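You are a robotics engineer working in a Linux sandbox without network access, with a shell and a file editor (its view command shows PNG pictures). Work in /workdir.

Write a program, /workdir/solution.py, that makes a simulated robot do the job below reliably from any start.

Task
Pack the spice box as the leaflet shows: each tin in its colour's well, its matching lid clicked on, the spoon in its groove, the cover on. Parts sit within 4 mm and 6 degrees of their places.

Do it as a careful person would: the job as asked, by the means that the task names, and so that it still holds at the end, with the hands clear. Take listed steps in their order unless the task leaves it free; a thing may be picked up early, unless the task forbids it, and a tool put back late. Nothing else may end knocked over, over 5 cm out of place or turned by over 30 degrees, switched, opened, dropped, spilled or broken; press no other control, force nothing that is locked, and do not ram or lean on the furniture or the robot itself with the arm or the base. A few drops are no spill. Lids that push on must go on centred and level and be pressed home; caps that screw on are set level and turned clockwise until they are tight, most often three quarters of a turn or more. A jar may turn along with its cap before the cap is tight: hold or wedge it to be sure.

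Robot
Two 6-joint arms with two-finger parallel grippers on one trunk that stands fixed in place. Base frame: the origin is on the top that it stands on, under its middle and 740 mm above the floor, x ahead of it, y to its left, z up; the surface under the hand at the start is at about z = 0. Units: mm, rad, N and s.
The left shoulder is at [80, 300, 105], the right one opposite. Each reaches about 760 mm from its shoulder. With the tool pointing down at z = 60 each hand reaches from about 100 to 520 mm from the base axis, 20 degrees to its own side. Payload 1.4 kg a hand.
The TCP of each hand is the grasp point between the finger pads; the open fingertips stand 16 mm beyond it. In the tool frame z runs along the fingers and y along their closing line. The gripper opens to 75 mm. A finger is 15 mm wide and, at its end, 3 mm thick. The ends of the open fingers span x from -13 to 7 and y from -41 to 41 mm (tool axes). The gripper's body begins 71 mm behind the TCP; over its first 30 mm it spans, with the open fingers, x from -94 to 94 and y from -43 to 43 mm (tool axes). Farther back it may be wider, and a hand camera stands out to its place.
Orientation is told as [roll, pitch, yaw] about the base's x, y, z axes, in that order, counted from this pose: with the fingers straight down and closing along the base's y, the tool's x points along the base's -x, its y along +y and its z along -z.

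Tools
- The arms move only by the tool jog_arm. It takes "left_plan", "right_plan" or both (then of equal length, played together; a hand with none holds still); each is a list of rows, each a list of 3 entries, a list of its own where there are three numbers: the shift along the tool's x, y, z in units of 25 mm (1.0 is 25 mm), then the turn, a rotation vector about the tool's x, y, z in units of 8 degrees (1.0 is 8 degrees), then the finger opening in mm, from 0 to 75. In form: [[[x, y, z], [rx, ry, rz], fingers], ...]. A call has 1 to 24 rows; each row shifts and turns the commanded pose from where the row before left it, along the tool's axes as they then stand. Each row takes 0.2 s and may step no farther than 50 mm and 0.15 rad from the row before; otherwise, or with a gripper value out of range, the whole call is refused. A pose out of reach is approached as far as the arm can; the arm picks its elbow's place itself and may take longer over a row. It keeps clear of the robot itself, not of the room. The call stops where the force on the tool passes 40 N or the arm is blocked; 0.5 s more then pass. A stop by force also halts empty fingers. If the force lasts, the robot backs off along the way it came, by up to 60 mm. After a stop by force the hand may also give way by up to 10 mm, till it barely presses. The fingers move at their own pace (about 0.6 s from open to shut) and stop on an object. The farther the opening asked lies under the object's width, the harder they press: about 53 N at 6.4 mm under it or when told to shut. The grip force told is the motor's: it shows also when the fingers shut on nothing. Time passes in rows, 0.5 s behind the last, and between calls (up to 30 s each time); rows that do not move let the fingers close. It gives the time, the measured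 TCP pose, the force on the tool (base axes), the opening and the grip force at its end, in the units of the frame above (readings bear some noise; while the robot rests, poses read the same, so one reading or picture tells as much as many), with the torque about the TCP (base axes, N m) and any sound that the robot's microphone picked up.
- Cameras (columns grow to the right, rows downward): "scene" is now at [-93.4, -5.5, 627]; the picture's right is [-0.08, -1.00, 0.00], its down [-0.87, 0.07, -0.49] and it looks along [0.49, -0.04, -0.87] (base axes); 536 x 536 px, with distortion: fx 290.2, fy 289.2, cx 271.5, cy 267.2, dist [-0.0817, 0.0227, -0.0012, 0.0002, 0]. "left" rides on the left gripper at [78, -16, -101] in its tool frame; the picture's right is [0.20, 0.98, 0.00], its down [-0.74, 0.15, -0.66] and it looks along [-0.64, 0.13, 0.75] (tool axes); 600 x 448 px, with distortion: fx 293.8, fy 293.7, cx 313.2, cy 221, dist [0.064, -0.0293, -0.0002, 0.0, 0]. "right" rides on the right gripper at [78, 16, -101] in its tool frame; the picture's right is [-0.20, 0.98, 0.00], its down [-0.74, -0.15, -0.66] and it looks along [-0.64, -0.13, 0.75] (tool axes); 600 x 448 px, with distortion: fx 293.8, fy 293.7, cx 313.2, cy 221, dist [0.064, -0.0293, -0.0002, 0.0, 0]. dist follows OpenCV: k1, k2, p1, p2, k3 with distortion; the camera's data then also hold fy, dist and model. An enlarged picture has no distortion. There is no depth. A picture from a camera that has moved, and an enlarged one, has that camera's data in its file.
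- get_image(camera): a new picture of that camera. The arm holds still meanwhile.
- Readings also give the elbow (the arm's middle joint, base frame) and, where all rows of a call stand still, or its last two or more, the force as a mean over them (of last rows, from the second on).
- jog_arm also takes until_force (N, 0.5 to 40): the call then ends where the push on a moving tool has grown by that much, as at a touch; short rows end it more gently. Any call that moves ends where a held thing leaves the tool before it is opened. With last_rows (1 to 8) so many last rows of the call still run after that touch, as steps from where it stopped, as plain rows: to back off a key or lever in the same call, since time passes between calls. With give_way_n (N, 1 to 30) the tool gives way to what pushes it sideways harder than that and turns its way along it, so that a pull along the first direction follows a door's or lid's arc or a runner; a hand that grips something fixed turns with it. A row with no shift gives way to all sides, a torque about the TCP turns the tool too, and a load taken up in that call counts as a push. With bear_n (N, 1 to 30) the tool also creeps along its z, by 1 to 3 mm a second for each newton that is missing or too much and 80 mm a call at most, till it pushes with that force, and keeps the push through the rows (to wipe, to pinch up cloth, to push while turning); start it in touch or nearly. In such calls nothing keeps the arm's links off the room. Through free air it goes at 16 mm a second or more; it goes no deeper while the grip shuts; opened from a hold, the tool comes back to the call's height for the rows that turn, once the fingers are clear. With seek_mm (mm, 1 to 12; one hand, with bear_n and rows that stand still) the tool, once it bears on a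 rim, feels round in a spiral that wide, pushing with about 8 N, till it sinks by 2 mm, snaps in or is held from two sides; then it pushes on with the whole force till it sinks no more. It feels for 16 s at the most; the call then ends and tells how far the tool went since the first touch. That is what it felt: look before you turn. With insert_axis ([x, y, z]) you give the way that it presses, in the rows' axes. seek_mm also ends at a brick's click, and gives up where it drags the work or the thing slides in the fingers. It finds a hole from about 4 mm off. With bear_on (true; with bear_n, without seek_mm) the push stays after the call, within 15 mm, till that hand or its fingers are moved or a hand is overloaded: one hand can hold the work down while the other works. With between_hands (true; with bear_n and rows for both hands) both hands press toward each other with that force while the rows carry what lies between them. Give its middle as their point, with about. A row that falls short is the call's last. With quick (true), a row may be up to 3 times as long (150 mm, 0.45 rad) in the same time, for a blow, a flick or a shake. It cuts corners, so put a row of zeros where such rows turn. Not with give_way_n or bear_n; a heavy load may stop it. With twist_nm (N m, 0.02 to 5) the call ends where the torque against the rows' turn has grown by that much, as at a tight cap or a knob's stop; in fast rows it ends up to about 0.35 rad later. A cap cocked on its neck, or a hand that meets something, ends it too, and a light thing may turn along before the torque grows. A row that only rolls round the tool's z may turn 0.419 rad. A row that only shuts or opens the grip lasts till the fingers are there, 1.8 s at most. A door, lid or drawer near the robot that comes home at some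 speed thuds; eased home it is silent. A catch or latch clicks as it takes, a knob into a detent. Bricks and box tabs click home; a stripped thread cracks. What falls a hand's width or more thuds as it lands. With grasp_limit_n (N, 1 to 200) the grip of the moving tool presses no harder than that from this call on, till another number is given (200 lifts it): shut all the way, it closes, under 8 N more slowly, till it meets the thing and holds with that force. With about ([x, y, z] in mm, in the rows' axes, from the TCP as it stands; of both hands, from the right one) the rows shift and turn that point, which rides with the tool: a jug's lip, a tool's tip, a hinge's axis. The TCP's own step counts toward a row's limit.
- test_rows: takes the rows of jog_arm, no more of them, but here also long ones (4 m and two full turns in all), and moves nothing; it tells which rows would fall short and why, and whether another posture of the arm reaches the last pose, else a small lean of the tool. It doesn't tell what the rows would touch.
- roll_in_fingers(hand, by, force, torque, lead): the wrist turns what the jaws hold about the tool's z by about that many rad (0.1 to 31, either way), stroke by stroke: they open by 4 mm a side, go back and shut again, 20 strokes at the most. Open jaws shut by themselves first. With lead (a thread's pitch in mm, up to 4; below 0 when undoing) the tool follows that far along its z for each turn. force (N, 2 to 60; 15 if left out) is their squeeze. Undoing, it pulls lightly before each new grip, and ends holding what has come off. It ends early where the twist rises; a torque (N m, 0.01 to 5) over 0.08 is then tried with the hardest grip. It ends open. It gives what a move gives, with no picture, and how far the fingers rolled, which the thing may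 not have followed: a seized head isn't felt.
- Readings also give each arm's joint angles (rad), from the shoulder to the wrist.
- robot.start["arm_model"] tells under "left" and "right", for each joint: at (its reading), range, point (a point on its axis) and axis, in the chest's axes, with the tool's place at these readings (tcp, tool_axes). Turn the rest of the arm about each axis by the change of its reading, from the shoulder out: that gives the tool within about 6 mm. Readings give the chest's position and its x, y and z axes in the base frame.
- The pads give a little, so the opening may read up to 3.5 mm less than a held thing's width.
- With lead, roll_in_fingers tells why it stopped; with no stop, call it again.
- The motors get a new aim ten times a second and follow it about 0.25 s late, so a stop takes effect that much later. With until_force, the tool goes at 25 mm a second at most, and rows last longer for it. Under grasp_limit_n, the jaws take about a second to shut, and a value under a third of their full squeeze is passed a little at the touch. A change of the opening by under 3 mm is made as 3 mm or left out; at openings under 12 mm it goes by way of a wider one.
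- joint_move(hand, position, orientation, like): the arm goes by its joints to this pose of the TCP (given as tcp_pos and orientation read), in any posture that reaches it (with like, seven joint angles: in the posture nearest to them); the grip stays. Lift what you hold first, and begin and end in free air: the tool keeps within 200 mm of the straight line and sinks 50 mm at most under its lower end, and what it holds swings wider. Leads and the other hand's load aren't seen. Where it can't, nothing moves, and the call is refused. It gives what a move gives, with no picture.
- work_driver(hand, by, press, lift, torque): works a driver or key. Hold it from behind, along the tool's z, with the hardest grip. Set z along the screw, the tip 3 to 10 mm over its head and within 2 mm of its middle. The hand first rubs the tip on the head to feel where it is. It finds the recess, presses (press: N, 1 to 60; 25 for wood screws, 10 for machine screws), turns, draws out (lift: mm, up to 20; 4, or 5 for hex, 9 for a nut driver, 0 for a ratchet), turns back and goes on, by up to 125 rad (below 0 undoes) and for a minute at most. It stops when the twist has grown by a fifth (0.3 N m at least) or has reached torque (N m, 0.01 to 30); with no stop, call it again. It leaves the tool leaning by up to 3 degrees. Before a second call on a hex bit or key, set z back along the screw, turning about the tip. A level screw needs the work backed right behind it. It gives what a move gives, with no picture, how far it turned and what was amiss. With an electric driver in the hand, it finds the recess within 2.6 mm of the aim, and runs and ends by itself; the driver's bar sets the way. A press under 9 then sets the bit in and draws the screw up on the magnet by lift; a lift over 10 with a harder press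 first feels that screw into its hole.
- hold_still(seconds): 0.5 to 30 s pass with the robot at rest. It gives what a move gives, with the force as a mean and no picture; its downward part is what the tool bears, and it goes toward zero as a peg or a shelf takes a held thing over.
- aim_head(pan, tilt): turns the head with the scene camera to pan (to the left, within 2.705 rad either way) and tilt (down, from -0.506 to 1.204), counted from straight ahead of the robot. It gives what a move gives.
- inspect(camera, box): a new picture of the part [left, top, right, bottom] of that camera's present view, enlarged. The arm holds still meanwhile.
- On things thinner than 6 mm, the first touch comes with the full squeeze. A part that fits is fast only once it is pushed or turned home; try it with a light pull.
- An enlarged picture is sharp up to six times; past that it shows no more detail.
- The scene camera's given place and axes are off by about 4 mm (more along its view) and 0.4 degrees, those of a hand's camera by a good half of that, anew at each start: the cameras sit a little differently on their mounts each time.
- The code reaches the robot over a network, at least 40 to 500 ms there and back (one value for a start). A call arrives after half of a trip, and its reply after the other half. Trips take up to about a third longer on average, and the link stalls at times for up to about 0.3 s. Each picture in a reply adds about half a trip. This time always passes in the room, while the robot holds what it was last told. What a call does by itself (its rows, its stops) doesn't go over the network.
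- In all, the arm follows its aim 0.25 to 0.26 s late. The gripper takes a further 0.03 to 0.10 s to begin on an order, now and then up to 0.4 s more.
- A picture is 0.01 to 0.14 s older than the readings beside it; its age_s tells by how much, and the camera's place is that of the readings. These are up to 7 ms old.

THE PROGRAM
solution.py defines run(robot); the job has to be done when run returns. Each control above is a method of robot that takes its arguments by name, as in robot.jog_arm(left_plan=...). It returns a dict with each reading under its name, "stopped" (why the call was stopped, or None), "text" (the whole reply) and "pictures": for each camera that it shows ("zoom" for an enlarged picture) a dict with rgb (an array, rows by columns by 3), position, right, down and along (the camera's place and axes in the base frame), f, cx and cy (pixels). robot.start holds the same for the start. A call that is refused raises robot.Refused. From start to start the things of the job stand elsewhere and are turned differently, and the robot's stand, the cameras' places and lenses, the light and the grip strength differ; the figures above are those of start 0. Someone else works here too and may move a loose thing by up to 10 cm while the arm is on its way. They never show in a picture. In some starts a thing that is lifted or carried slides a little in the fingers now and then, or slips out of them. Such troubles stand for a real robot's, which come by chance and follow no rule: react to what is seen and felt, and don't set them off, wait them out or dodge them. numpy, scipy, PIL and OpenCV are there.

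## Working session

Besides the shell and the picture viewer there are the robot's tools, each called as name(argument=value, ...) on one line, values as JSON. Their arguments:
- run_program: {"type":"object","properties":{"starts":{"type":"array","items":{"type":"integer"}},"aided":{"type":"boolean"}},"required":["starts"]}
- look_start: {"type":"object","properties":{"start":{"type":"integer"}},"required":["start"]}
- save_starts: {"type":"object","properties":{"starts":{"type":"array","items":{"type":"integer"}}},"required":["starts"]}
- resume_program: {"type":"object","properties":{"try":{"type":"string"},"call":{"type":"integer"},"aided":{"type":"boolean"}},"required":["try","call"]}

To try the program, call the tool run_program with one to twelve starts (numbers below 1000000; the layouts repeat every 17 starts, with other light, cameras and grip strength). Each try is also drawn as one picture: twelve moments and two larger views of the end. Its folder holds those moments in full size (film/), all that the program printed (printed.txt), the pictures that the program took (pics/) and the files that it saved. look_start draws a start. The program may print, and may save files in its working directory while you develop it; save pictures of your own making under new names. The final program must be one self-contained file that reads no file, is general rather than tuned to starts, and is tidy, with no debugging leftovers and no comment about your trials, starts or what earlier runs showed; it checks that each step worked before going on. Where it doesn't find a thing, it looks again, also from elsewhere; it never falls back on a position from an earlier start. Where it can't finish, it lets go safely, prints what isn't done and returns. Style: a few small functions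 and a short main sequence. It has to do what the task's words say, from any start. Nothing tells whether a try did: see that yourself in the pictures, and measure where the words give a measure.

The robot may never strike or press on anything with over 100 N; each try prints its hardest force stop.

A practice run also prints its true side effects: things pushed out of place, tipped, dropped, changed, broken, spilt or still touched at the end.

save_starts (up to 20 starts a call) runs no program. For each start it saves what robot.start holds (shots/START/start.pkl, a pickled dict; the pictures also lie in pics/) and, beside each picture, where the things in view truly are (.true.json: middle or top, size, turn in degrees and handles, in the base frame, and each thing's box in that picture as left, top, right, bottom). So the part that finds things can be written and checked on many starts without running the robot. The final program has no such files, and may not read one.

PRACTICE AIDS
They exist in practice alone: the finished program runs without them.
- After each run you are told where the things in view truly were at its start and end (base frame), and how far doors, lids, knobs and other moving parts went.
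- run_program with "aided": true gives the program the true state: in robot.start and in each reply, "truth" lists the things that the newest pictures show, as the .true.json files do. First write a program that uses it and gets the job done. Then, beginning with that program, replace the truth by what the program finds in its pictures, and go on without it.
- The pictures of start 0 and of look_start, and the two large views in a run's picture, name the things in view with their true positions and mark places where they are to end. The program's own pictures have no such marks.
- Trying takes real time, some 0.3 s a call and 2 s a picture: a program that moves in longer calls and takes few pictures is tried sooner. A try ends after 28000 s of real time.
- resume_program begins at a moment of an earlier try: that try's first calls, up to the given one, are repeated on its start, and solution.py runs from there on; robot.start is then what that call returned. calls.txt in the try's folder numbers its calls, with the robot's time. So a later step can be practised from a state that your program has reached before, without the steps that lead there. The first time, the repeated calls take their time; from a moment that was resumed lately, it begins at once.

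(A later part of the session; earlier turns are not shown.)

```bash
cd /workdir && wc -l src/* && ls dev tmp runs
```

```text
  112 src/p1_base.py
  172 src/p2_models.py
  177 src/p3_vision.py
  173 src/p4_arm.py
  302 src/p5_task.py
  936 total
dev:
an1.py
an2.py
base_exp.py
build.sh
cam.py
core.py
dry.py
e1.py
e2.py
e3.py
kin.py
mont.py
replay.py
show.py
surv.py
surveyed.py
tail.py

runs:
002_start14
003_start0
003_start14
003_start8
004_start2
005_start5
006_start5
007_start13
007_start7
008_start0
008_start1
008_start11
008_start12
008_start15
008_start3
008_start4
008_start5
008_start8
008_start9
009_start3
009_start9
010_start3
011_start3
012_start3
013_start11
013_start3
014_start11
014_start3

tmp:
a.png
b.png
boxfits.pkl
c.py
cov.py
cov2.py
det.pkl
dims.py
g.py
g2.py
j.py
m.py
m0.png
m1.png
refit.py
sol.py
surv.pkl
t1.py
t10.py
t11.py
t12.py
t2.py
t3.py
t4.py
t5.py
t6.py
t7.py
t8.py
t9.py
tab.py
true_003_0.pkl
true_003_14.pkl
true_003_8.pkl
w.py
w2.py
w3.py
```

```bash
cd /workdir && cat src/p1* src/p2*
```

```text
"""Pack the spice box: tins, lids, spoon and cover, in the leaflet's order.

Lengths are in mm and poses are 4 x 4 matrices in the base frame. The hand cameras find each
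thing by fitting a model of it, and the box itself serves to calibrate both arms.
"""
from collections import namedtuple
from itertools import islice

import cv2
import numpy as np
from numpy.linalg import inv, norm
from scipy.ndimage import maximum_filter1d, minimum_filter1d
from scipy.optimize import least_squares
from scipy.spatial.transform import Rotation

UP = np.array([0.0, 0.0, 1.0])


class Trouble(Exception):
    """A step did not work."""


# ---------------------------------------------------------------- geometry

def turn(vector):
    return cv2.Rodrigues(np.asarray(vector, float))[0]


def frame(position=(0, 0, 0), rotation=np.eye(3)):
    pose = np.eye(4)
    pose[:3, :3], pose[:3, 3] = rotation, position
    return pose


def upright(position, yaw=0.0):
    return frame(position, turn(UP * yaw))


def carry(pose, points):
    return np.asarray(points, float) @ pose[:3, :3].T + pose[:3, 3]


def gap(a, b):
    """The shift and the rotation vector that lead from pose a to pose b."""
    return np.r_[b[:3, 3] - a[:3, 3], Rotation.from_matrix(b[:3, :3] @ a[:3, :3].T).as_rotvec()]


def nudge(pose, step):
    return frame(pose[:3, 3] + step[:3], turn(step[3:]) @ pose[:3, :3])


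def between(a, b, stride, angle):
    """Poses from just after a up to b, at most stride and angle apart."""
    way = gap(a, b)
    count = int(max(norm(way[:3]) / stride, norm(way[3:]) / angle)) + 1
    return [nudge(a, way * k / count) for k in range(1, count + 1)]


def raised(pose, height):
    return frame(UP * height) @ pose


def heading(vector):
    return np.arctan2(vector[1], vector[0])


def unit(vectors):
    return vectors / (norm(vectors, axis=-1, keepdims=True) + 1e-9)


def arc(radius, z, count, start=0, end=360, centre=(0, 0)):
    """Rows of point and tangent along a level circle, from one angle in degrees to the other."""
    angle = np.radians(start + (end - start) * (np.arange(count) + 0.5) / count)
    outward = np.c_[np.cos(angle), np.sin(angle), 0 * angle]
    return np.c_[radius * outward + [*centre, z], np.sign(end - start) * np.cross(UP, outward)]


def line(a, b, count):
    """Rows of point and tangent along a straight line."""
    span = np.subtract(b, a)
    return np.c_[a + np.outer((np.arange(count) + 0.5) / count, span), np.tile(unit(span), (count, 1))]


def loop(corners, spacing):
    """Rows of point and tangent round a polygon."""
    sides = zip(corners, np.roll(corners, -1, axis=0))
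    return np.vstack([line(a, b, int(norm(b - a) / spacing) + 1) for a, b in sides])


def silhouette(points, eye, spacing):
    """The outline of a convex solid as seen from eye."""
    ahead = unit(points.mean(0) - eye)
    right = unit(np.cross(ahead, [0.001, 0, 1]))
    local = (points - eye) @ np.transpose([right, np.cross(right, ahead), ahead])
    corners = cv2.convexHull(np.float32(local[:, :2] / np.maximum(local[:, 2:], 5)), returnPoints=False)
    return loop(points[corners.ravel()], spacing)


def block(xs, ys, zs):
    return np.array([(x, y, z) for x in xs for y in ys for z in zs], float)


def lathe(*rings, centre=(0, 0)):
    """Points on a round solid, given as (radius, z) pairs."""
    return np.vstack([arc(radius, z, 32, centre=centre)[:, :3] for radius, z in rings])


def hand_pose(position, yaw, lean, roll=0):
    """A tool pose with the fingers leaning toward yaw; angles in degrees."""
    rotation = Rotation.from_euler("xyz", [roll, -lean, yaw], degrees=True).as_matrix()
    return frame(position, rotation @ np.diag([-1.0, 1.0, -1.0]))

# ---------------------------------------------------------------- the things

# Paints are multiples of the table's colour. For each set: faces that look up, walls, the spice.
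SETS = {
    "red": ((1.0, 0.35, 0.38), (0.62, 0.22, 0.21), (0.62, 0.25, 0.25)),
    "black": ((0.34, 0.35, 0.4), (0.22, 0.21, 0.2), (0.22, 0.22, 0.25)),
    "yellow": ((1.2, 1.12, 0.5), (0.86, 0.78, 0.3), (0.82, 0.66, 0.25)),
    "brown": ((0.7, 0.54, 0.48), (0.48, 0.36, 0.3), (0.43, 0.37, 0.31)),
    "white": ((1.45, 1.57, 1.85), (0.75, 0.78, 0.87), (1.05, 1.14, 1.33)),
    "green": ((0.37, 0.72, 0.47), (0.3, 0.53, 0.37), (0.56, 0.7, 0.48)),
    "blue": ((0.37, 0.59, 1.22), (0.26, 0.42, 0.8), (0.66, 0.68, 0.71)),
    "purple": ((0.58, 0.42, 1.05), (0.38, 0.27, 0.6), (0.29, 0.25, 0.3)),
    "orange": ((1.2, 0.68, 0.33), (0.66, 0.41, 0.21), (0.64, 0.38, 0.25)),
}
PAINT = {"table": (1, 1, 1), "wood": (0.81, 0.63, 0.56), "finger": (0.3, 0.33, 0.38),
         "brass": (1.0, 0.83, 0.45), "handle": (0.98, 0.83, 0.63), "frame": (0.62, 0.47, 0.39)}
PAINT.update({colour + part: paint for colour in SETS for part, paint in zip(("", " wall", " spice"), SETS[colour])})

# The leaflet fills the box row by row, from the back.
ROWS = (("red", "black", "yellow"), ("brown", "white", "green"), ("blue", "purple", "orange"))
WELLS = {colour: (77 - 60 * i, 60 * j - 60) for i, row in enumerate(ROWS) for j, colour in enumerate(row)}


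def sides(radius, low, high, count):
    """The outline of an upright cylinder's wall, seen from -x."""
    x, y = -0.14 * radius, 0.99 * radius
    return np.r_[line((x, -y, low), (x, -y, high), count), line((x, y, high), (x, y, low), count)]


def moved(model, pose):
    return {paint: np.c_[carry(pose, edges[:, :3]), edges[:, 3:] @ pose[:3, :3].T] for paint, edges in model.items()}


class Thing:
    """Anything on the table. Its model(eye) maps each paint to edges that have this paint on their left."""

    shape = ()  # upright blocks: half length, half width, corner radius, height
    turns = [0]  # the turns at which it looks different, in degrees
    spins = [0]  # the turns at which it may be set down
    yaws = range(0, 360, 10)  # the sides from which it can be taken
    twists = [(0, 0)]  # how far askew, in yaw and roll, the fingers may close on it
    leans = (20, 15, 25, 10, 30, 5)  # the hand's leans that let its camera guide it into its seat
    doubt = 0.45  # a lower score is no sighting

    def __init__(self, name, mark=None, seat=None):
        self.name, self.mark, self.seat = name, mark, seat
        self.pose, self.packed = None, False

    def solids(self, pose):
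        ring = arc(1, 0, 16)[:, :3]
        return [carry(pose, np.vstack([ring * radius + np.sign(ring) * [x - radius, y - radius, 0] + UP * z for z in (0, height)]))
                for x, y, radius, height in self.shape]

    def distance(self, points):
        local, nearest = carry(inv(self.pose), points), np.inf
        for x, y, radius, height in self.shape:
            beyond = abs(local[..., :2]) - [x - radius, y - radius]
            aside = norm(np.maximum(beyond, 0), axis=-1) + np.minimum(beyond.max(-1), 0) - radius
            nearest = np.minimum(nearest, np.maximum(aside, local[..., 2] - height))
        return nearest

    def grasps(self, lean):
        """Pairs of a hand pose in its frame, and of its pose in the hand once the fingers have shut."""
        pinched, tips = frame(UP * self.pinch), frame(-UP * FINGER[0][0])
        for yaw in self.yaws:
            hand = hand_pose((0, 0, 0), yaw, lean) @ tips
            for twist in self.twists:
                askew = Rotation.from_euler("zx", twist, degrees=True).as_matrix()
                yield pinched @ frame(rotation=askew) @ hand, inv(pinched @ hand)


class Post(Thing):
    """A part of the robot that stands on the table."""

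    def __init__(self, position, radius, height):
        super().__init__("robot")
        self.pose, self.shape = upright(position * [1, 1, 0]), [(radius, radius, radius, height)]


class Tin(Thing):
    shape, spins, marks = [(22, 22, 22, 40)], range(0, 360, 10), arc(22, 11, 5, 130, 230)[:, :3]
    pinch, opening, width, depth, doubt = 30, 64, 42.5, 20, 0.28

    def __init__(self, colour):
        super().__init__(colour + " tin", colour + " wall", upright((*WELLS[colour], 8)))
        self.colour = colour

    def model(self, eye):
        label = np.r_[arc(22.1, 6, 20, 105, 255), arc(22.1, 31, 20, 255, 105), sides(22.1, 8, 29, 8)]
        model = {self.colour + " spice": arc(21.1, 40, 48), self.name: arc(21.1, 35, 12, -60, 60)}
        if not self.packed:
            model |= {self.mark: label, self.name + " foot": arc(22, 0.8, 16, 115, 245)}
        return moved(model, upright((0, 0, 0), heading(-eye)))


class Lid(Thing):
    shape, spins, marks = [(25, 25, 25, 10), (9, 9, 9, 24)], range(0, 360, 10), arc(15, 10, 5)[:, :3]
    pinch, opening, width, depth = 17, 40, 14, 7

    def __init__(self, colour):
        super().__init__(colour + " lid", colour, upright((*WELLS[colour], 41)))
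        self.colour = colour

    def model(self, eye):
        model = {self.colour + " wall": np.r_[arc(25, 0, 32, 100, 260), sides(25, 1, 8, 3)], self.mark: arc(24.7, 9.5, 32, -90, 90),
                 self.name: np.r_[arc(25, 9, 20, 110, 250), arc(7, 24, 12)]}
        return moved(model, upright((0, 0, 0), heading(-eye)))


class Spoon(Thing):
    shape, turns, yaws, leans = [(51, 9, 9, 19)], range(0, 360, 6), [0], (35, 40, 45)
    twists = [(yaw, roll) for yaw in range(-30, 31, 10) for roll in range(-30, 31, 10)]
    marks = [(0, 0, 17)]
    pinch, opening, width, depth = 11, 34, 9, 8

    def __init__(self):
        super().__init__("spoon", "handle", upright((-92, 0, 20), -np.pi / 2))

    def model(self, eye):
        handle = np.r_[block((-15, 51), (-3.8, 3.8), (2, 17)), block((-13, 49), (-5.8, 5.8), (2, 17)), block((-13, 49), (-3.8, 3.8), (0, 19))]
        bowl = lathe((10.5, 12), (8.7, 4.8), (7, 2), centre=(-40.5, 0))
        return {"handle": silhouette(handle, eye, 3), "brass": silhouette(bowl, eye, 3)}


class Cover(Thing):
    shape, turns, leans = [(121, 104, 2, 55), (13, 13, 13, 80)], range(0, 180, 3), (20, 25, 15)
    marks = [(0, 0, 80)]
    pinch, opening, width, depth, doubt = 64, 50, 21.5, 13, 0.25

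    def __init__(self):
        super().__init__("cover", "brass", upright((0, 0, 15)))

    def model(self, eye):
        rim = np.array([(-115, -98, 55), (-115, 98, 55), (115, 98, 55), (115, -98, 55)], float)
        return {"frame": silhouette(block((-121, 121), (-104, 104), (0, 55)), eye, 10), "wood": loop(rim, 10),
                "brass": silhouette(lathe((12.5, 74), (12.5, 77.3), (10.9, 80)), eye, 3)}


class Box(Thing):
    shape = [(121, 104, 2, 28)]

    def __init__(self):
        super().__init__("box")
        self.tops = {}  # the uppermost thing in each well

    def model(self, eye):
        """The coloured ring round each empty well, or what is in it. Brown does not show on the wood."""
        model = {colour: arc(27.8, 28, 36, centre=well) for colour, well in WELLS.items() if colour not in ["brown", *self.tops]}
        for thing in self.tops.values():
            model |= moved(thing.model(carry(inv(thing.seat), eye)), thing.seat)
        return model


FINGER = ((13, -9, 1.6), (-13, -28, 6.3), (-48, -49, 20.5), (-75, -94, 25))  # z, far edge's x, thickness


def finger_model(opening):
    edges = []
    for side in (-1, 1):
        outer = [(7.8, side * (opening / 2 + thickness), z) for z, _, thickness in FINGER[2::-1]]
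        inner = [(far, side * opening / 2, z) for z, far, _ in FINGER[:3]]
        edges += [line(*pair[::side], 10) for corners in (outer, inner) for pair in zip(corners, corners[1:])]
    return {"finger": np.vstack(edges)}


def finger_solids(opening):
    """Corner points of convex pieces that cover the fingers and the gripper's body."""
    solids = [[(x, y, z) for x in (-94, 12) for y in (-65, 65) for z in (-62, -85)]]
    for side in (-1, 1):
        slices = [[(x, side * (opening / 2 + y), z) for x in (8, far) for y in (0, thickness)] for z, far, thickness in FINGER]
        solids += [a + b for a, b in zip(slices, slices[1:])]
    return np.array(solids, float)
```

```bash
cd /workdir && cat src/p3* src/p4*
```

```text
# ---------------------------------------------------------------- seeing

TONES = np.float32([[0.33, 1.5, -0.75], [0.33, -1.5, -0.75], [0.33, 0, 1.5]])  # to brightness and two hues


def sample(image, uv):
    flat = np.float32(uv).reshape(-1, 2)
    values = cv2.remap(image, np.resize(flat, (len(flat) // 500 + 1, 500, 2)), None, cv2.INTER_LINEAR)
    return values.reshape(-1, *image.shape[2:])[:len(flat)].reshape(*uv.shape[:-1], *image.shape[2:])


def exposure(colour):
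    """The brightness of the table, judged from all pixels with its hue or that of the wood."""
    levels = []
    for paint in (PAINT["table"], PAINT["wood"]):
        ratio = colour[::4, ::4].reshape(-1, 3) / paint
        levels += list(ratio.mean(1)[ratio.std(1) < 0.05 * ratio.mean(1)])
    return np.median(levels) if levels else 1.0


class View:
    """A picture with its camera's pose; clear tells which pixels nothing is known to hide."""

    def __init__(self, picture, pose, balance):
        self.pose, self.focal, self.centre = pose, picture["f"], np.array([picture["cx"], picture["cy"]])
        colour = cv2.GaussianBlur(np.float32(picture["rgb"] / balance), (0, 0), 0.7)
        self.colour = colour / np.float32(exposure(colour[:len(colour) // 2]))
        self.tone = np.log(self.colour + 0.15) @ TONES
        self.clear = np.ones(colour.shape[:2], np.float32)
        self.maps = {}

    def project(self, points):
        local = (points - self.pose[:3, 3]) @ self.pose[:3, :3]
        return local[..., :2] / np.maximum(local[..., 2:], 5) * self.focal + self.centre

    def hide(self, solids, margin=3):
        for points in solids:
            depth = (points - self.pose[:3, 3]) @ self.pose[:3, 2] - 5
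            ahead, behind = np.flatnonzero(depth > 0), np.flatnonzero(depth <= 0)
            cuts = [(points[a] * depth[b] - points[b] * depth[a]) / (depth[b] - depth[a]) for a in ahead for b in behind]
            if len(ahead):
                hull = cv2.convexHull(np.int32(self.project(np.array([*points[ahead], *cuts]))))
                cv2.fillConvexPoly(self.clear, hull, 0)
                cv2.polylines(self.clear, [hull], True, 0, 2 * margin)

    def unlikeness(self, name):
        """How far each pixel is from a paint in any likely shade; 1 is barely alike."""
        if name not in self.maps:
            paint = np.float32(PAINT[name])
            shade = np.clip(self.colour @ paint / (paint @ paint), 0.55, 1.5)
            self.maps[name] = norm(self.colour - shade[..., None] * paint, axis=2) / (0.06 + 0.4 * paint.std())
        return self.maps[name]

    def likeness(self, name, uv):
        return np.exp(-sample(self.unlikeness(name), uv) ** 2)

    def outline(self, edges, poses):
        """The edges' pixels at these poses, and the unit steps from there into their paint."""
        rotations, origins = np.swapaxes(poses[..., :3, :3], -1, -2), poses[..., None, :3, 3]
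        points = edges[:, :3] @ rotations + origins
        uv = self.project(points)
        along = unit(self.project(points + edges[:, 3:] @ rotations) - uv)
        return uv, along[..., ::-1] * [1, -1]


def contrast(view, model, poses, width):
    """For each pose, how well the paints show inside the model's edges and not outside."""
    total, count = 0, 0
    for paint in PAINT.keys() & model:
        edges = model[paint]
        uv, inward = view.outline(edges, poses)
        step = inward * (width * view.focal / norm(poses[:, :3, 3] - view.pose[:3, 3], axis=1))[:, None, None]
        seen = sample(view.clear, uv + step) * sample(view.clear, uv - step)
        total += ((view.likeness(paint, uv + step) - view.likeness(paint, uv - step)) * seen).sum(1)
        count += (seen.sum(1) + len(edges)) / 2
    return total / count


def trace(view, paint, uv, inward, steps):
    """How much each step inward from each pixel looks like an edge of this paint, and whether it is unhidden."""
    across, along = inward[:, None], inward[:, None, ::-1] * [2, -2]
    probes = uv[:, None] + steps[:, None] * across
    change = sum(sample(view.tone, probes + k * along + across) - sample(view.tone, probes + k * along - across) for k in (-1, 0, 1))
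    power = (change ** 2).sum(2)
    merit = (power >= maximum_filter1d(power, 7)) * power / (power + 0.06)
    if paint in PAINT:
        merit *= 0.6 + 0.4 * (view.likeness(paint, probes + 3 * across) - view.likeness(paint, probes - 3 * across))
    else:
        merit *= 0.6
    seen = minimum_filter1d(sample(view.clear, probes), 7) > 0.99
    return np.stack([merit * seen, seen])


Fit = namedtuple("Fit", "pose share count")


def fit(view, model, pose, spread):
    """Move a model onto its edges. spread holds the likely errors of pose, in mm and degrees about
    its own axes. Tells the share of the unhidden edge points that agree, and their count."""
    scale, state, random = np.r_[spread[:3], np.radians(spread[3:])], np.zeros(6), np.random.default_rng(0)
    edges, paints = np.vstack(list(model.values())), np.repeat(list(model), [len(part) for part in model.values()])

    def placed(state):
        return pose @ frame(state[:3] * scale[:3], turn(state[3:] * scale[3:]))

    for pixels in (12, 4, 1.5):
        uv, inward = view.outline(edges, placed(state))
        slopes = np.transpose([((view.outline(edges, placed(state + step))[0] - uv) * inward).sum(1) for step in np.eye(6) / 100]) * 100
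        steps = np.arange(-3 * pixels - 3, 3 * pixels + 3.1, 0.5)
        merit, seen = np.concatenate([trace(view, paint, uv[paints == paint], inward[paints == paint], steps) for paint in model], axis=1)
        shown = seen[:, len(steps) // 2] > 0
        if shown.sum() < 6:
            return Fit(pose, 0, 0)
        merit, slopes, shifts = merit[shown], slopes[shown], np.zeros((1, 6))
        for width in (pixels, pixels / 2, pixels / 4):
            blur = max(width / 4, 0.8)
            nearness = np.max([np.roll(merit, k, 1) * np.exp(-(k / blur) ** 2 / 8) for k in range(-int(5 * blur), int(5 * blur) + 1)], axis=0)
            spreading = np.linalg.cholesky(inv(slopes.T @ slopes / len(slopes) / width ** 2 * 2 + np.eye(6) / 2))
            shifts = np.r_[shifts, shifts[random.integers(len(shifts), size=1500)] + random.normal(size=(1500, 6)) @ spreading.T]
            columns = np.clip(np.rint((shifts @ slopes.T - steps[0]) * 2).astype(int), 0, len(steps) - 1)
            scores = nearness[np.arange(len(slopes)), columns].sum(1) - 0.5 * ((state + shifts) ** 2).sum(1)
            shifts = shifts[np.argsort(-scores)[:30]]
        state = state + shifts[0]
    shift = shifts[0]
    state = state - shift
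    for _ in range(6):
        pull = merit * np.exp(-(steps - (slopes @ shift)[:, None]) ** 2 / 2)
        weighted = slopes.T / (pull.sum(1) + 0.2) * 2
        shift = np.linalg.solve(weighted * pull.sum(1) @ slopes + np.eye(6), weighted @ (pull @ steps) - state)
    count = int((pull.max(1) > 0.15).sum())
    return Fit(placed(state + shift), count / len(pull), count)


def refit(view, thing, pose, spread):
    return fit(view, thing.model(carry(inv(pose), view.pose[:3, 3])), pose, spread)


def showing(view, thing, pose):
    """How well the picture shows the thing at this pose, from 0 to 1."""
    return contrast(view, thing.model(carry(inv(pose), view.pose[:3, 3])), pose[None], 2.5)[0]


def find_box(view, box, guess, spread=(50, 50, 12, 3, 3, 12)):
    """Search at random round the guess for poses that bring each well near its colour, then fit."""
    random = np.random.default_rng(0)
    scale, steps = np.r_[spread[:3], np.radians(spread[3:])], np.zeros((1, 6))
    rings = [(cv2.distanceTransform(np.uint8((view.unlikeness(paint) > 1) | (view.clear == 0)), cv2.DIST_L2, 3), edges[::4])
             for paint, edges in box.model(carry(inv(guess), view.pose[:3, 3])).items() if paint in PAINT]
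    for pixels in (20, 10, 5, 3, 2):
        steps = steps[random.integers(len(steps), size=2000)] + random.normal(size=(2000, 6)) * scale
        poses = np.tile(np.eye(4), (len(steps), 1, 1))
        poses[:, :3, :3], poses[:, :3, 3] = Rotation.from_rotvec(steps[:, 3:]).as_matrix(), steps[:, :3]
        poses = guess @ poses
        nearness = sum(sample(np.exp(-away / pixels), view.outline(ring, poses)[0]).sum(1) for away, ring in rings)
        order = np.argsort(-nearness)
        steps, scale = steps[order[:20]], np.minimum(scale, np.array([0.5, 0.5, 0.4, 0.002, 0.002, 0.004]) * pixels)
    return refit(view, box, poses[order[0]], (6, 6, 6, 2, 2, 2))


def find(view, thing, spots):
    """The score and the pose of the thing's best fit among these spots on the table."""
    facing = np.tile(np.eye(4), (len(spots), 1, 1))
    facing[:, :3, 3], facing[:, :3, 0] = spots, unit((spots - view.pose[:3, 3]) * [1, 1, 0])
    facing[:, :3, 1] = np.cross(UP, facing[:, :3, 0])
    marks = view.project(thing.marks @ np.swapaxes(facing[:, :3, :3], 1, 2) + spots[:, None])
    facing = facing[(view.likeness(thing.mark, marks) * sample(view.clear, marks)).mean(1) > 0.2]
    if len(facing) == 0:
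        return 0, None
    trials = []
    for angle in np.radians(thing.turns):
        poses = facing @ upright((0, 0, 0), angle)
        model = thing.model(carry(inv(poses[len(poses) // 2]), view.pose[:3, 3]))
        scores = contrast(view, {paint: edges[::2] for paint, edges in model.items()}, poses, 4)
        trials.append((scores.max(), poses[scores.argmax()]))
    pose = max(trials, key=lambda trial: trial[0])[1]
    pose = refit(view, thing, pose, (5, 5, 3, 0.3, 0.3, 3)).pose
    return showing(view, thing, pose), pose
# ---------------------------------------------------------------- the arms

JOINTS = [0, 1, 3, 4, 5, 6]
FRICTION = np.array([4.5, 12, 12, 9, 7, 9]) / 1000  # how far each joint trails its command, rad


def camera_pose(picture):
    axes = np.transpose([picture["right"], picture["down"], picture["along"]])
    return frame(picture["position"], Rotation.from_matrix(axes).as_matrix())


class Arm:
    """One arm. Its readings are off by a fixed angle in each joint; its methods work in true poses."""

    def __init__(self, robot, side):
        self.robot, self.side = robot, side
        model, chest = robot.start["arm_model"][side], np.array(robot.start["chest position"])
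        self.rest, self.limits = np.array(model["at"])[JOINTS], np.array(model["range"])[JOINTS]
        self.points, self.axes = np.array(model["point"])[JOINTS] + chest, unit(np.array(model["axis"])[JOINTS])
        self.tool = frame(model["tcp"] + chest, Rotation.from_matrix(np.transpose(model["tool_axes"])).as_matrix())
        self.offsets, self.balance, self.grip, self.heard = np.zeros(6), None, 75, ""
        self.load, self.hold = None, None  # what the fingers hold, and its pose in the tool frame
        self.command, self.adrift, self.trail = self.tool, False, 0.75 * np.array([-FRICTION, FRICTION])
        self.note(robot.start)
        self.told_mount = self.mount = inv(self.forward(self.joints)[0]) @ camera_pose(robot.start["pictures"][side])

    def forward(self, joints):
        """The tool's pose at these joint angles, and its Jacobian."""
        pose, points, axes = np.eye(4), [], []
        for point, axis, angle in zip(self.points, self.axes, joints - self.rest):
            points.append(carry(pose, point))
            axes.append(pose[:3, :3] @ axis)
            rotation = turn(axis * angle)
            pose = pose @ frame(point - rotation @ point, rotation)
        pose = pose @ self.tool
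        return pose, np.c_[np.cross(axes, pose[:3, 3] - points), axes].T

    def solve(self, pose, joints):
        """The joint angles for a pose, starting from joints, and whether they reach it."""
        weight = np.array([1, 1, 1, 200, 200, 200])
        for _ in range(30):
            now, jacobian = self.forward(joints)
            miss, jacobian = gap(now, pose) * weight, jacobian * weight[:, None]
            if abs(miss).max() < 0.02:
                break
            step = np.linalg.solve(jacobian.T @ jacobian + 25 * np.eye(6), jacobian.T @ miss)
            joints = np.clip(joints + step * min(1, 0.4 / abs(step).max()), *self.limits.T)
        return joints, abs(miss).max() < 0.5

    def note(self, reply):
        self.reply, self.width = reply, reply[self.side + "_grip_width"]
        self.heard += str(reply.get("heard", ""))
        roll, pitch, yaw = np.degrees(reply[self.side + "_orientation"])
        told = hand_pose(reply[self.side + "_tcp_pos"], yaw, -pitch, roll)
        self.joints = self.solve(told, np.array(reply[self.side + "_joint angles"])[JOINTS])[0]

    @property
    def pose(self):
        return self.forward(self.joints + self.offsets)[0]

    def posture(self, pose):
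        """The joint angles for a pose, and whether they reach it with the elbow bent and no joint at its stop."""
        joints, reached = self.solve(pose, np.r_[-heading(pose[:3, 3] - self.points[0]), self.rest[1:]])
        return joints, reached and joints[2] > 0.45 and abs(joints - self.offsets - self.limits.T).min() > 0.03

    def swing(self, start, end):
        """Poses from start to end with all joints turning evenly."""
        count = int(norm(gap(start, end) * [1, 1, 1, 300, 300, 300]) / 38) + 2
        return [self.forward(joints)[0] for joints in np.linspace(self.posture(start)[0], self.posture(end)[0], count)]

    def outline(self, opening):
        """Points on the fingers, the gripper's body and the camera, in the tool frame."""
        fingers = [loop(solid[[0, 1, 5, 4, 6, 7, 3, 2]], 8)[:, :3] for solid in finger_solids(opening)[1:]]
        camera = self.mount[:3, 3] + block(*[(-16, 16)] * 3)
        return np.vstack([*fingers, finger_solids(opening)[1:].reshape(-1, 3), lathe((45, -71), (45, -110)), camera])

    def rows(self, commands):
        rows, last = [], self.command
        for command in commands:
            for pose in between(last, command, 45, 0.14):
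                step, last = gap(np.eye(4), inv(last) @ pose), pose
                rows.append([list(step[:3] / 25), list(np.degrees(step[3:]) / 8), self.grip])
        return rows

    def allows(self, *poses):
        """Whether the robot would go through these poses without meeting itself."""
        goals = [self.posture(pose)[0] - self.offsets for pose in poses[::-(len(poses) // 24 + 1)][::-1]]
        commands = [self.command] + [self.forward(goal)[0] for goal in goals]
        steps = [gap(np.eye(4), inv(a) @ b) for a, b in zip(commands, commands[1:])]
        rows = [[list(step[:3] / 25), list(np.degrees(step[3:]) / 8), self.grip] for step in steps]
        return "would fall short" not in self.robot.test_rows(**{self.side + "_plan": rows})["text"]

    def send(self, rows, **options):
        """Play rows; tells whether they all ran as given."""
        for first in range(0, len(rows), 24):
            self.note(self.robot.jog_arm(**{self.side + "_plan": rows[first:first + 24]}, **options))
            cut = self.reply["stopped"] or "out of reach" in self.reply["text"]
            if cut or options:
                self.adrift, self.command = True, self.forward(self.joints)[0]
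                return not cut
        return True

    def move(self, *poses, stride=40, touch=False):
        """Go in straight lines through the poses, leading each joint by what it is known to trail."""
        goal = turned = self.joints
        start, way, commands = self.pose, np.zeros(6), []
        for end in poses:
            for pose in between(start, end, stride, 0.13):
                goal = self.solve(pose, goal + self.offsets)[0] - self.offsets
                way = np.clip(way + (goal - turned) / 0.002, -1, 1)
                lead = ((1 - way) * self.trail[0] + (1 + way) * self.trail[1]) / 2
                turned = goal
                commands.append(self.forward(goal + lead)[0])
            start = end
        rows, self.command = self.rows(commands), commands[-1]
        done = self.send(rows)
        if done and not touch and not self.adrift:
            self.trail += 0.5 * (np.array([way == -1, way == 1]) * np.clip(goal - self.joints, -0.01, 0.01))
        self.dbg = way, goal - self.joints, lead
        return done

    def stay(self, rows, grip=None, **options):
        self.grip = self.grip if grip is None else grip
        return self.send([[[0, 0, 0], [0, 0, 0], self.grip]] * rows, **options)

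    def anchor(self):
        """After a touch the commanded pose is unknown: set it anew, in free air."""
        if self.adrift:
            angles = Rotation.from_matrix(self.command[:3, :3] @ np.diag([-1, 1, -1])).as_euler("xyz")
            self.note(self.robot.joint_move(hand=self.side, position=list(self.command[:3, 3]), orientation=list(angles)))
            self.adrift = False

    def look(self, at=None, zoom=2.0):
        """Take a picture, enlarged round a point if one is given. The first, of the bare table,
        also tells the colour cast and the camera's seat."""
        lens = self.robot.start["pictures"][self.side]
        size = np.array(lens["rgb"].shape[1::-1])
        corner, zoom = (0, 0), 1 if at is None else zoom
        if at is not None:
            ray = carry(inv(self.pose @ self.mount), at)
            corner = np.clip(ray[:2] / ray[2] * lens["f"] + [lens["cx"], lens["cy"]] - size / zoom / 2, 0, size - size / zoom)
        box = [int(edge) for edge in (*corner, *(corner + size / zoom))]
        picture = self.robot.inspect(camera=self.side, box=box)["pictures"]["zoom"]
        self.joints = self.solve(camera_pose(picture) @ inv(self.told_mount), self.joints)[0]
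        if self.balance is None:
            self.balance = np.median(picture["rgb"][:150].reshape(-1, 3), axis=0)
            fingers = fit(View(picture, self.mount, self.balance), finger_model(self.width), np.eye(4), (3, 2, 3, 0.2, 0.2, 0.2))
            self.mount = inv(fingers.pose) @ self.mount
        view = View(picture, self.pose @ self.mount, self.balance)
        view.hide(carry(self.pose, finger_solids(self.width)))
        return view


def calibrate(arms, sightings):
    """Set each arm's joint offsets so that all sightings (arm, joints, view, box pose) agree on the box."""
    marks = np.array([(*well, 28) for well in WELLS.values()])
    pixels = [view.project(carry(box, marks)) for _, _, view, box in sightings]
    guess = upright(sightings[0][3][:3, 3] * [1, 1, 0], heading(sightings[0][3][:3, 0]))
    spread = np.r_[np.tile([0.04] * 6 + [0.5] * 3 + [0.003] * 3, 2), 50, 50, 1.5, 0.002, 0.002, 0.2]

    def misses(state):
        errors, rows = (state * spread).reshape(5, 6), [state]
        for (arm, joints, view, _), seen in zip(sightings, pixels):
            k = 2 * arms.index(arm)
            view.pose = arm.forward(joints + errors[k])[0] @ nudge(arm.mount, errors[k + 1])
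            rows.append((view.project(carry(nudge(guess, errors[4]), marks)) - seen).ravel() / 0.7)
        return np.concatenate(rows)

    errors = (least_squares(misses, np.zeros(30), loss="soft_l1").x * spread).reshape(5, 6)
    for k, arm in enumerate(arms):
        arm.offsets, arm.mount = errors[2 * k], nudge(arm.mount, errors[2 * k + 1])
    return nudge(guess, errors[4])
```

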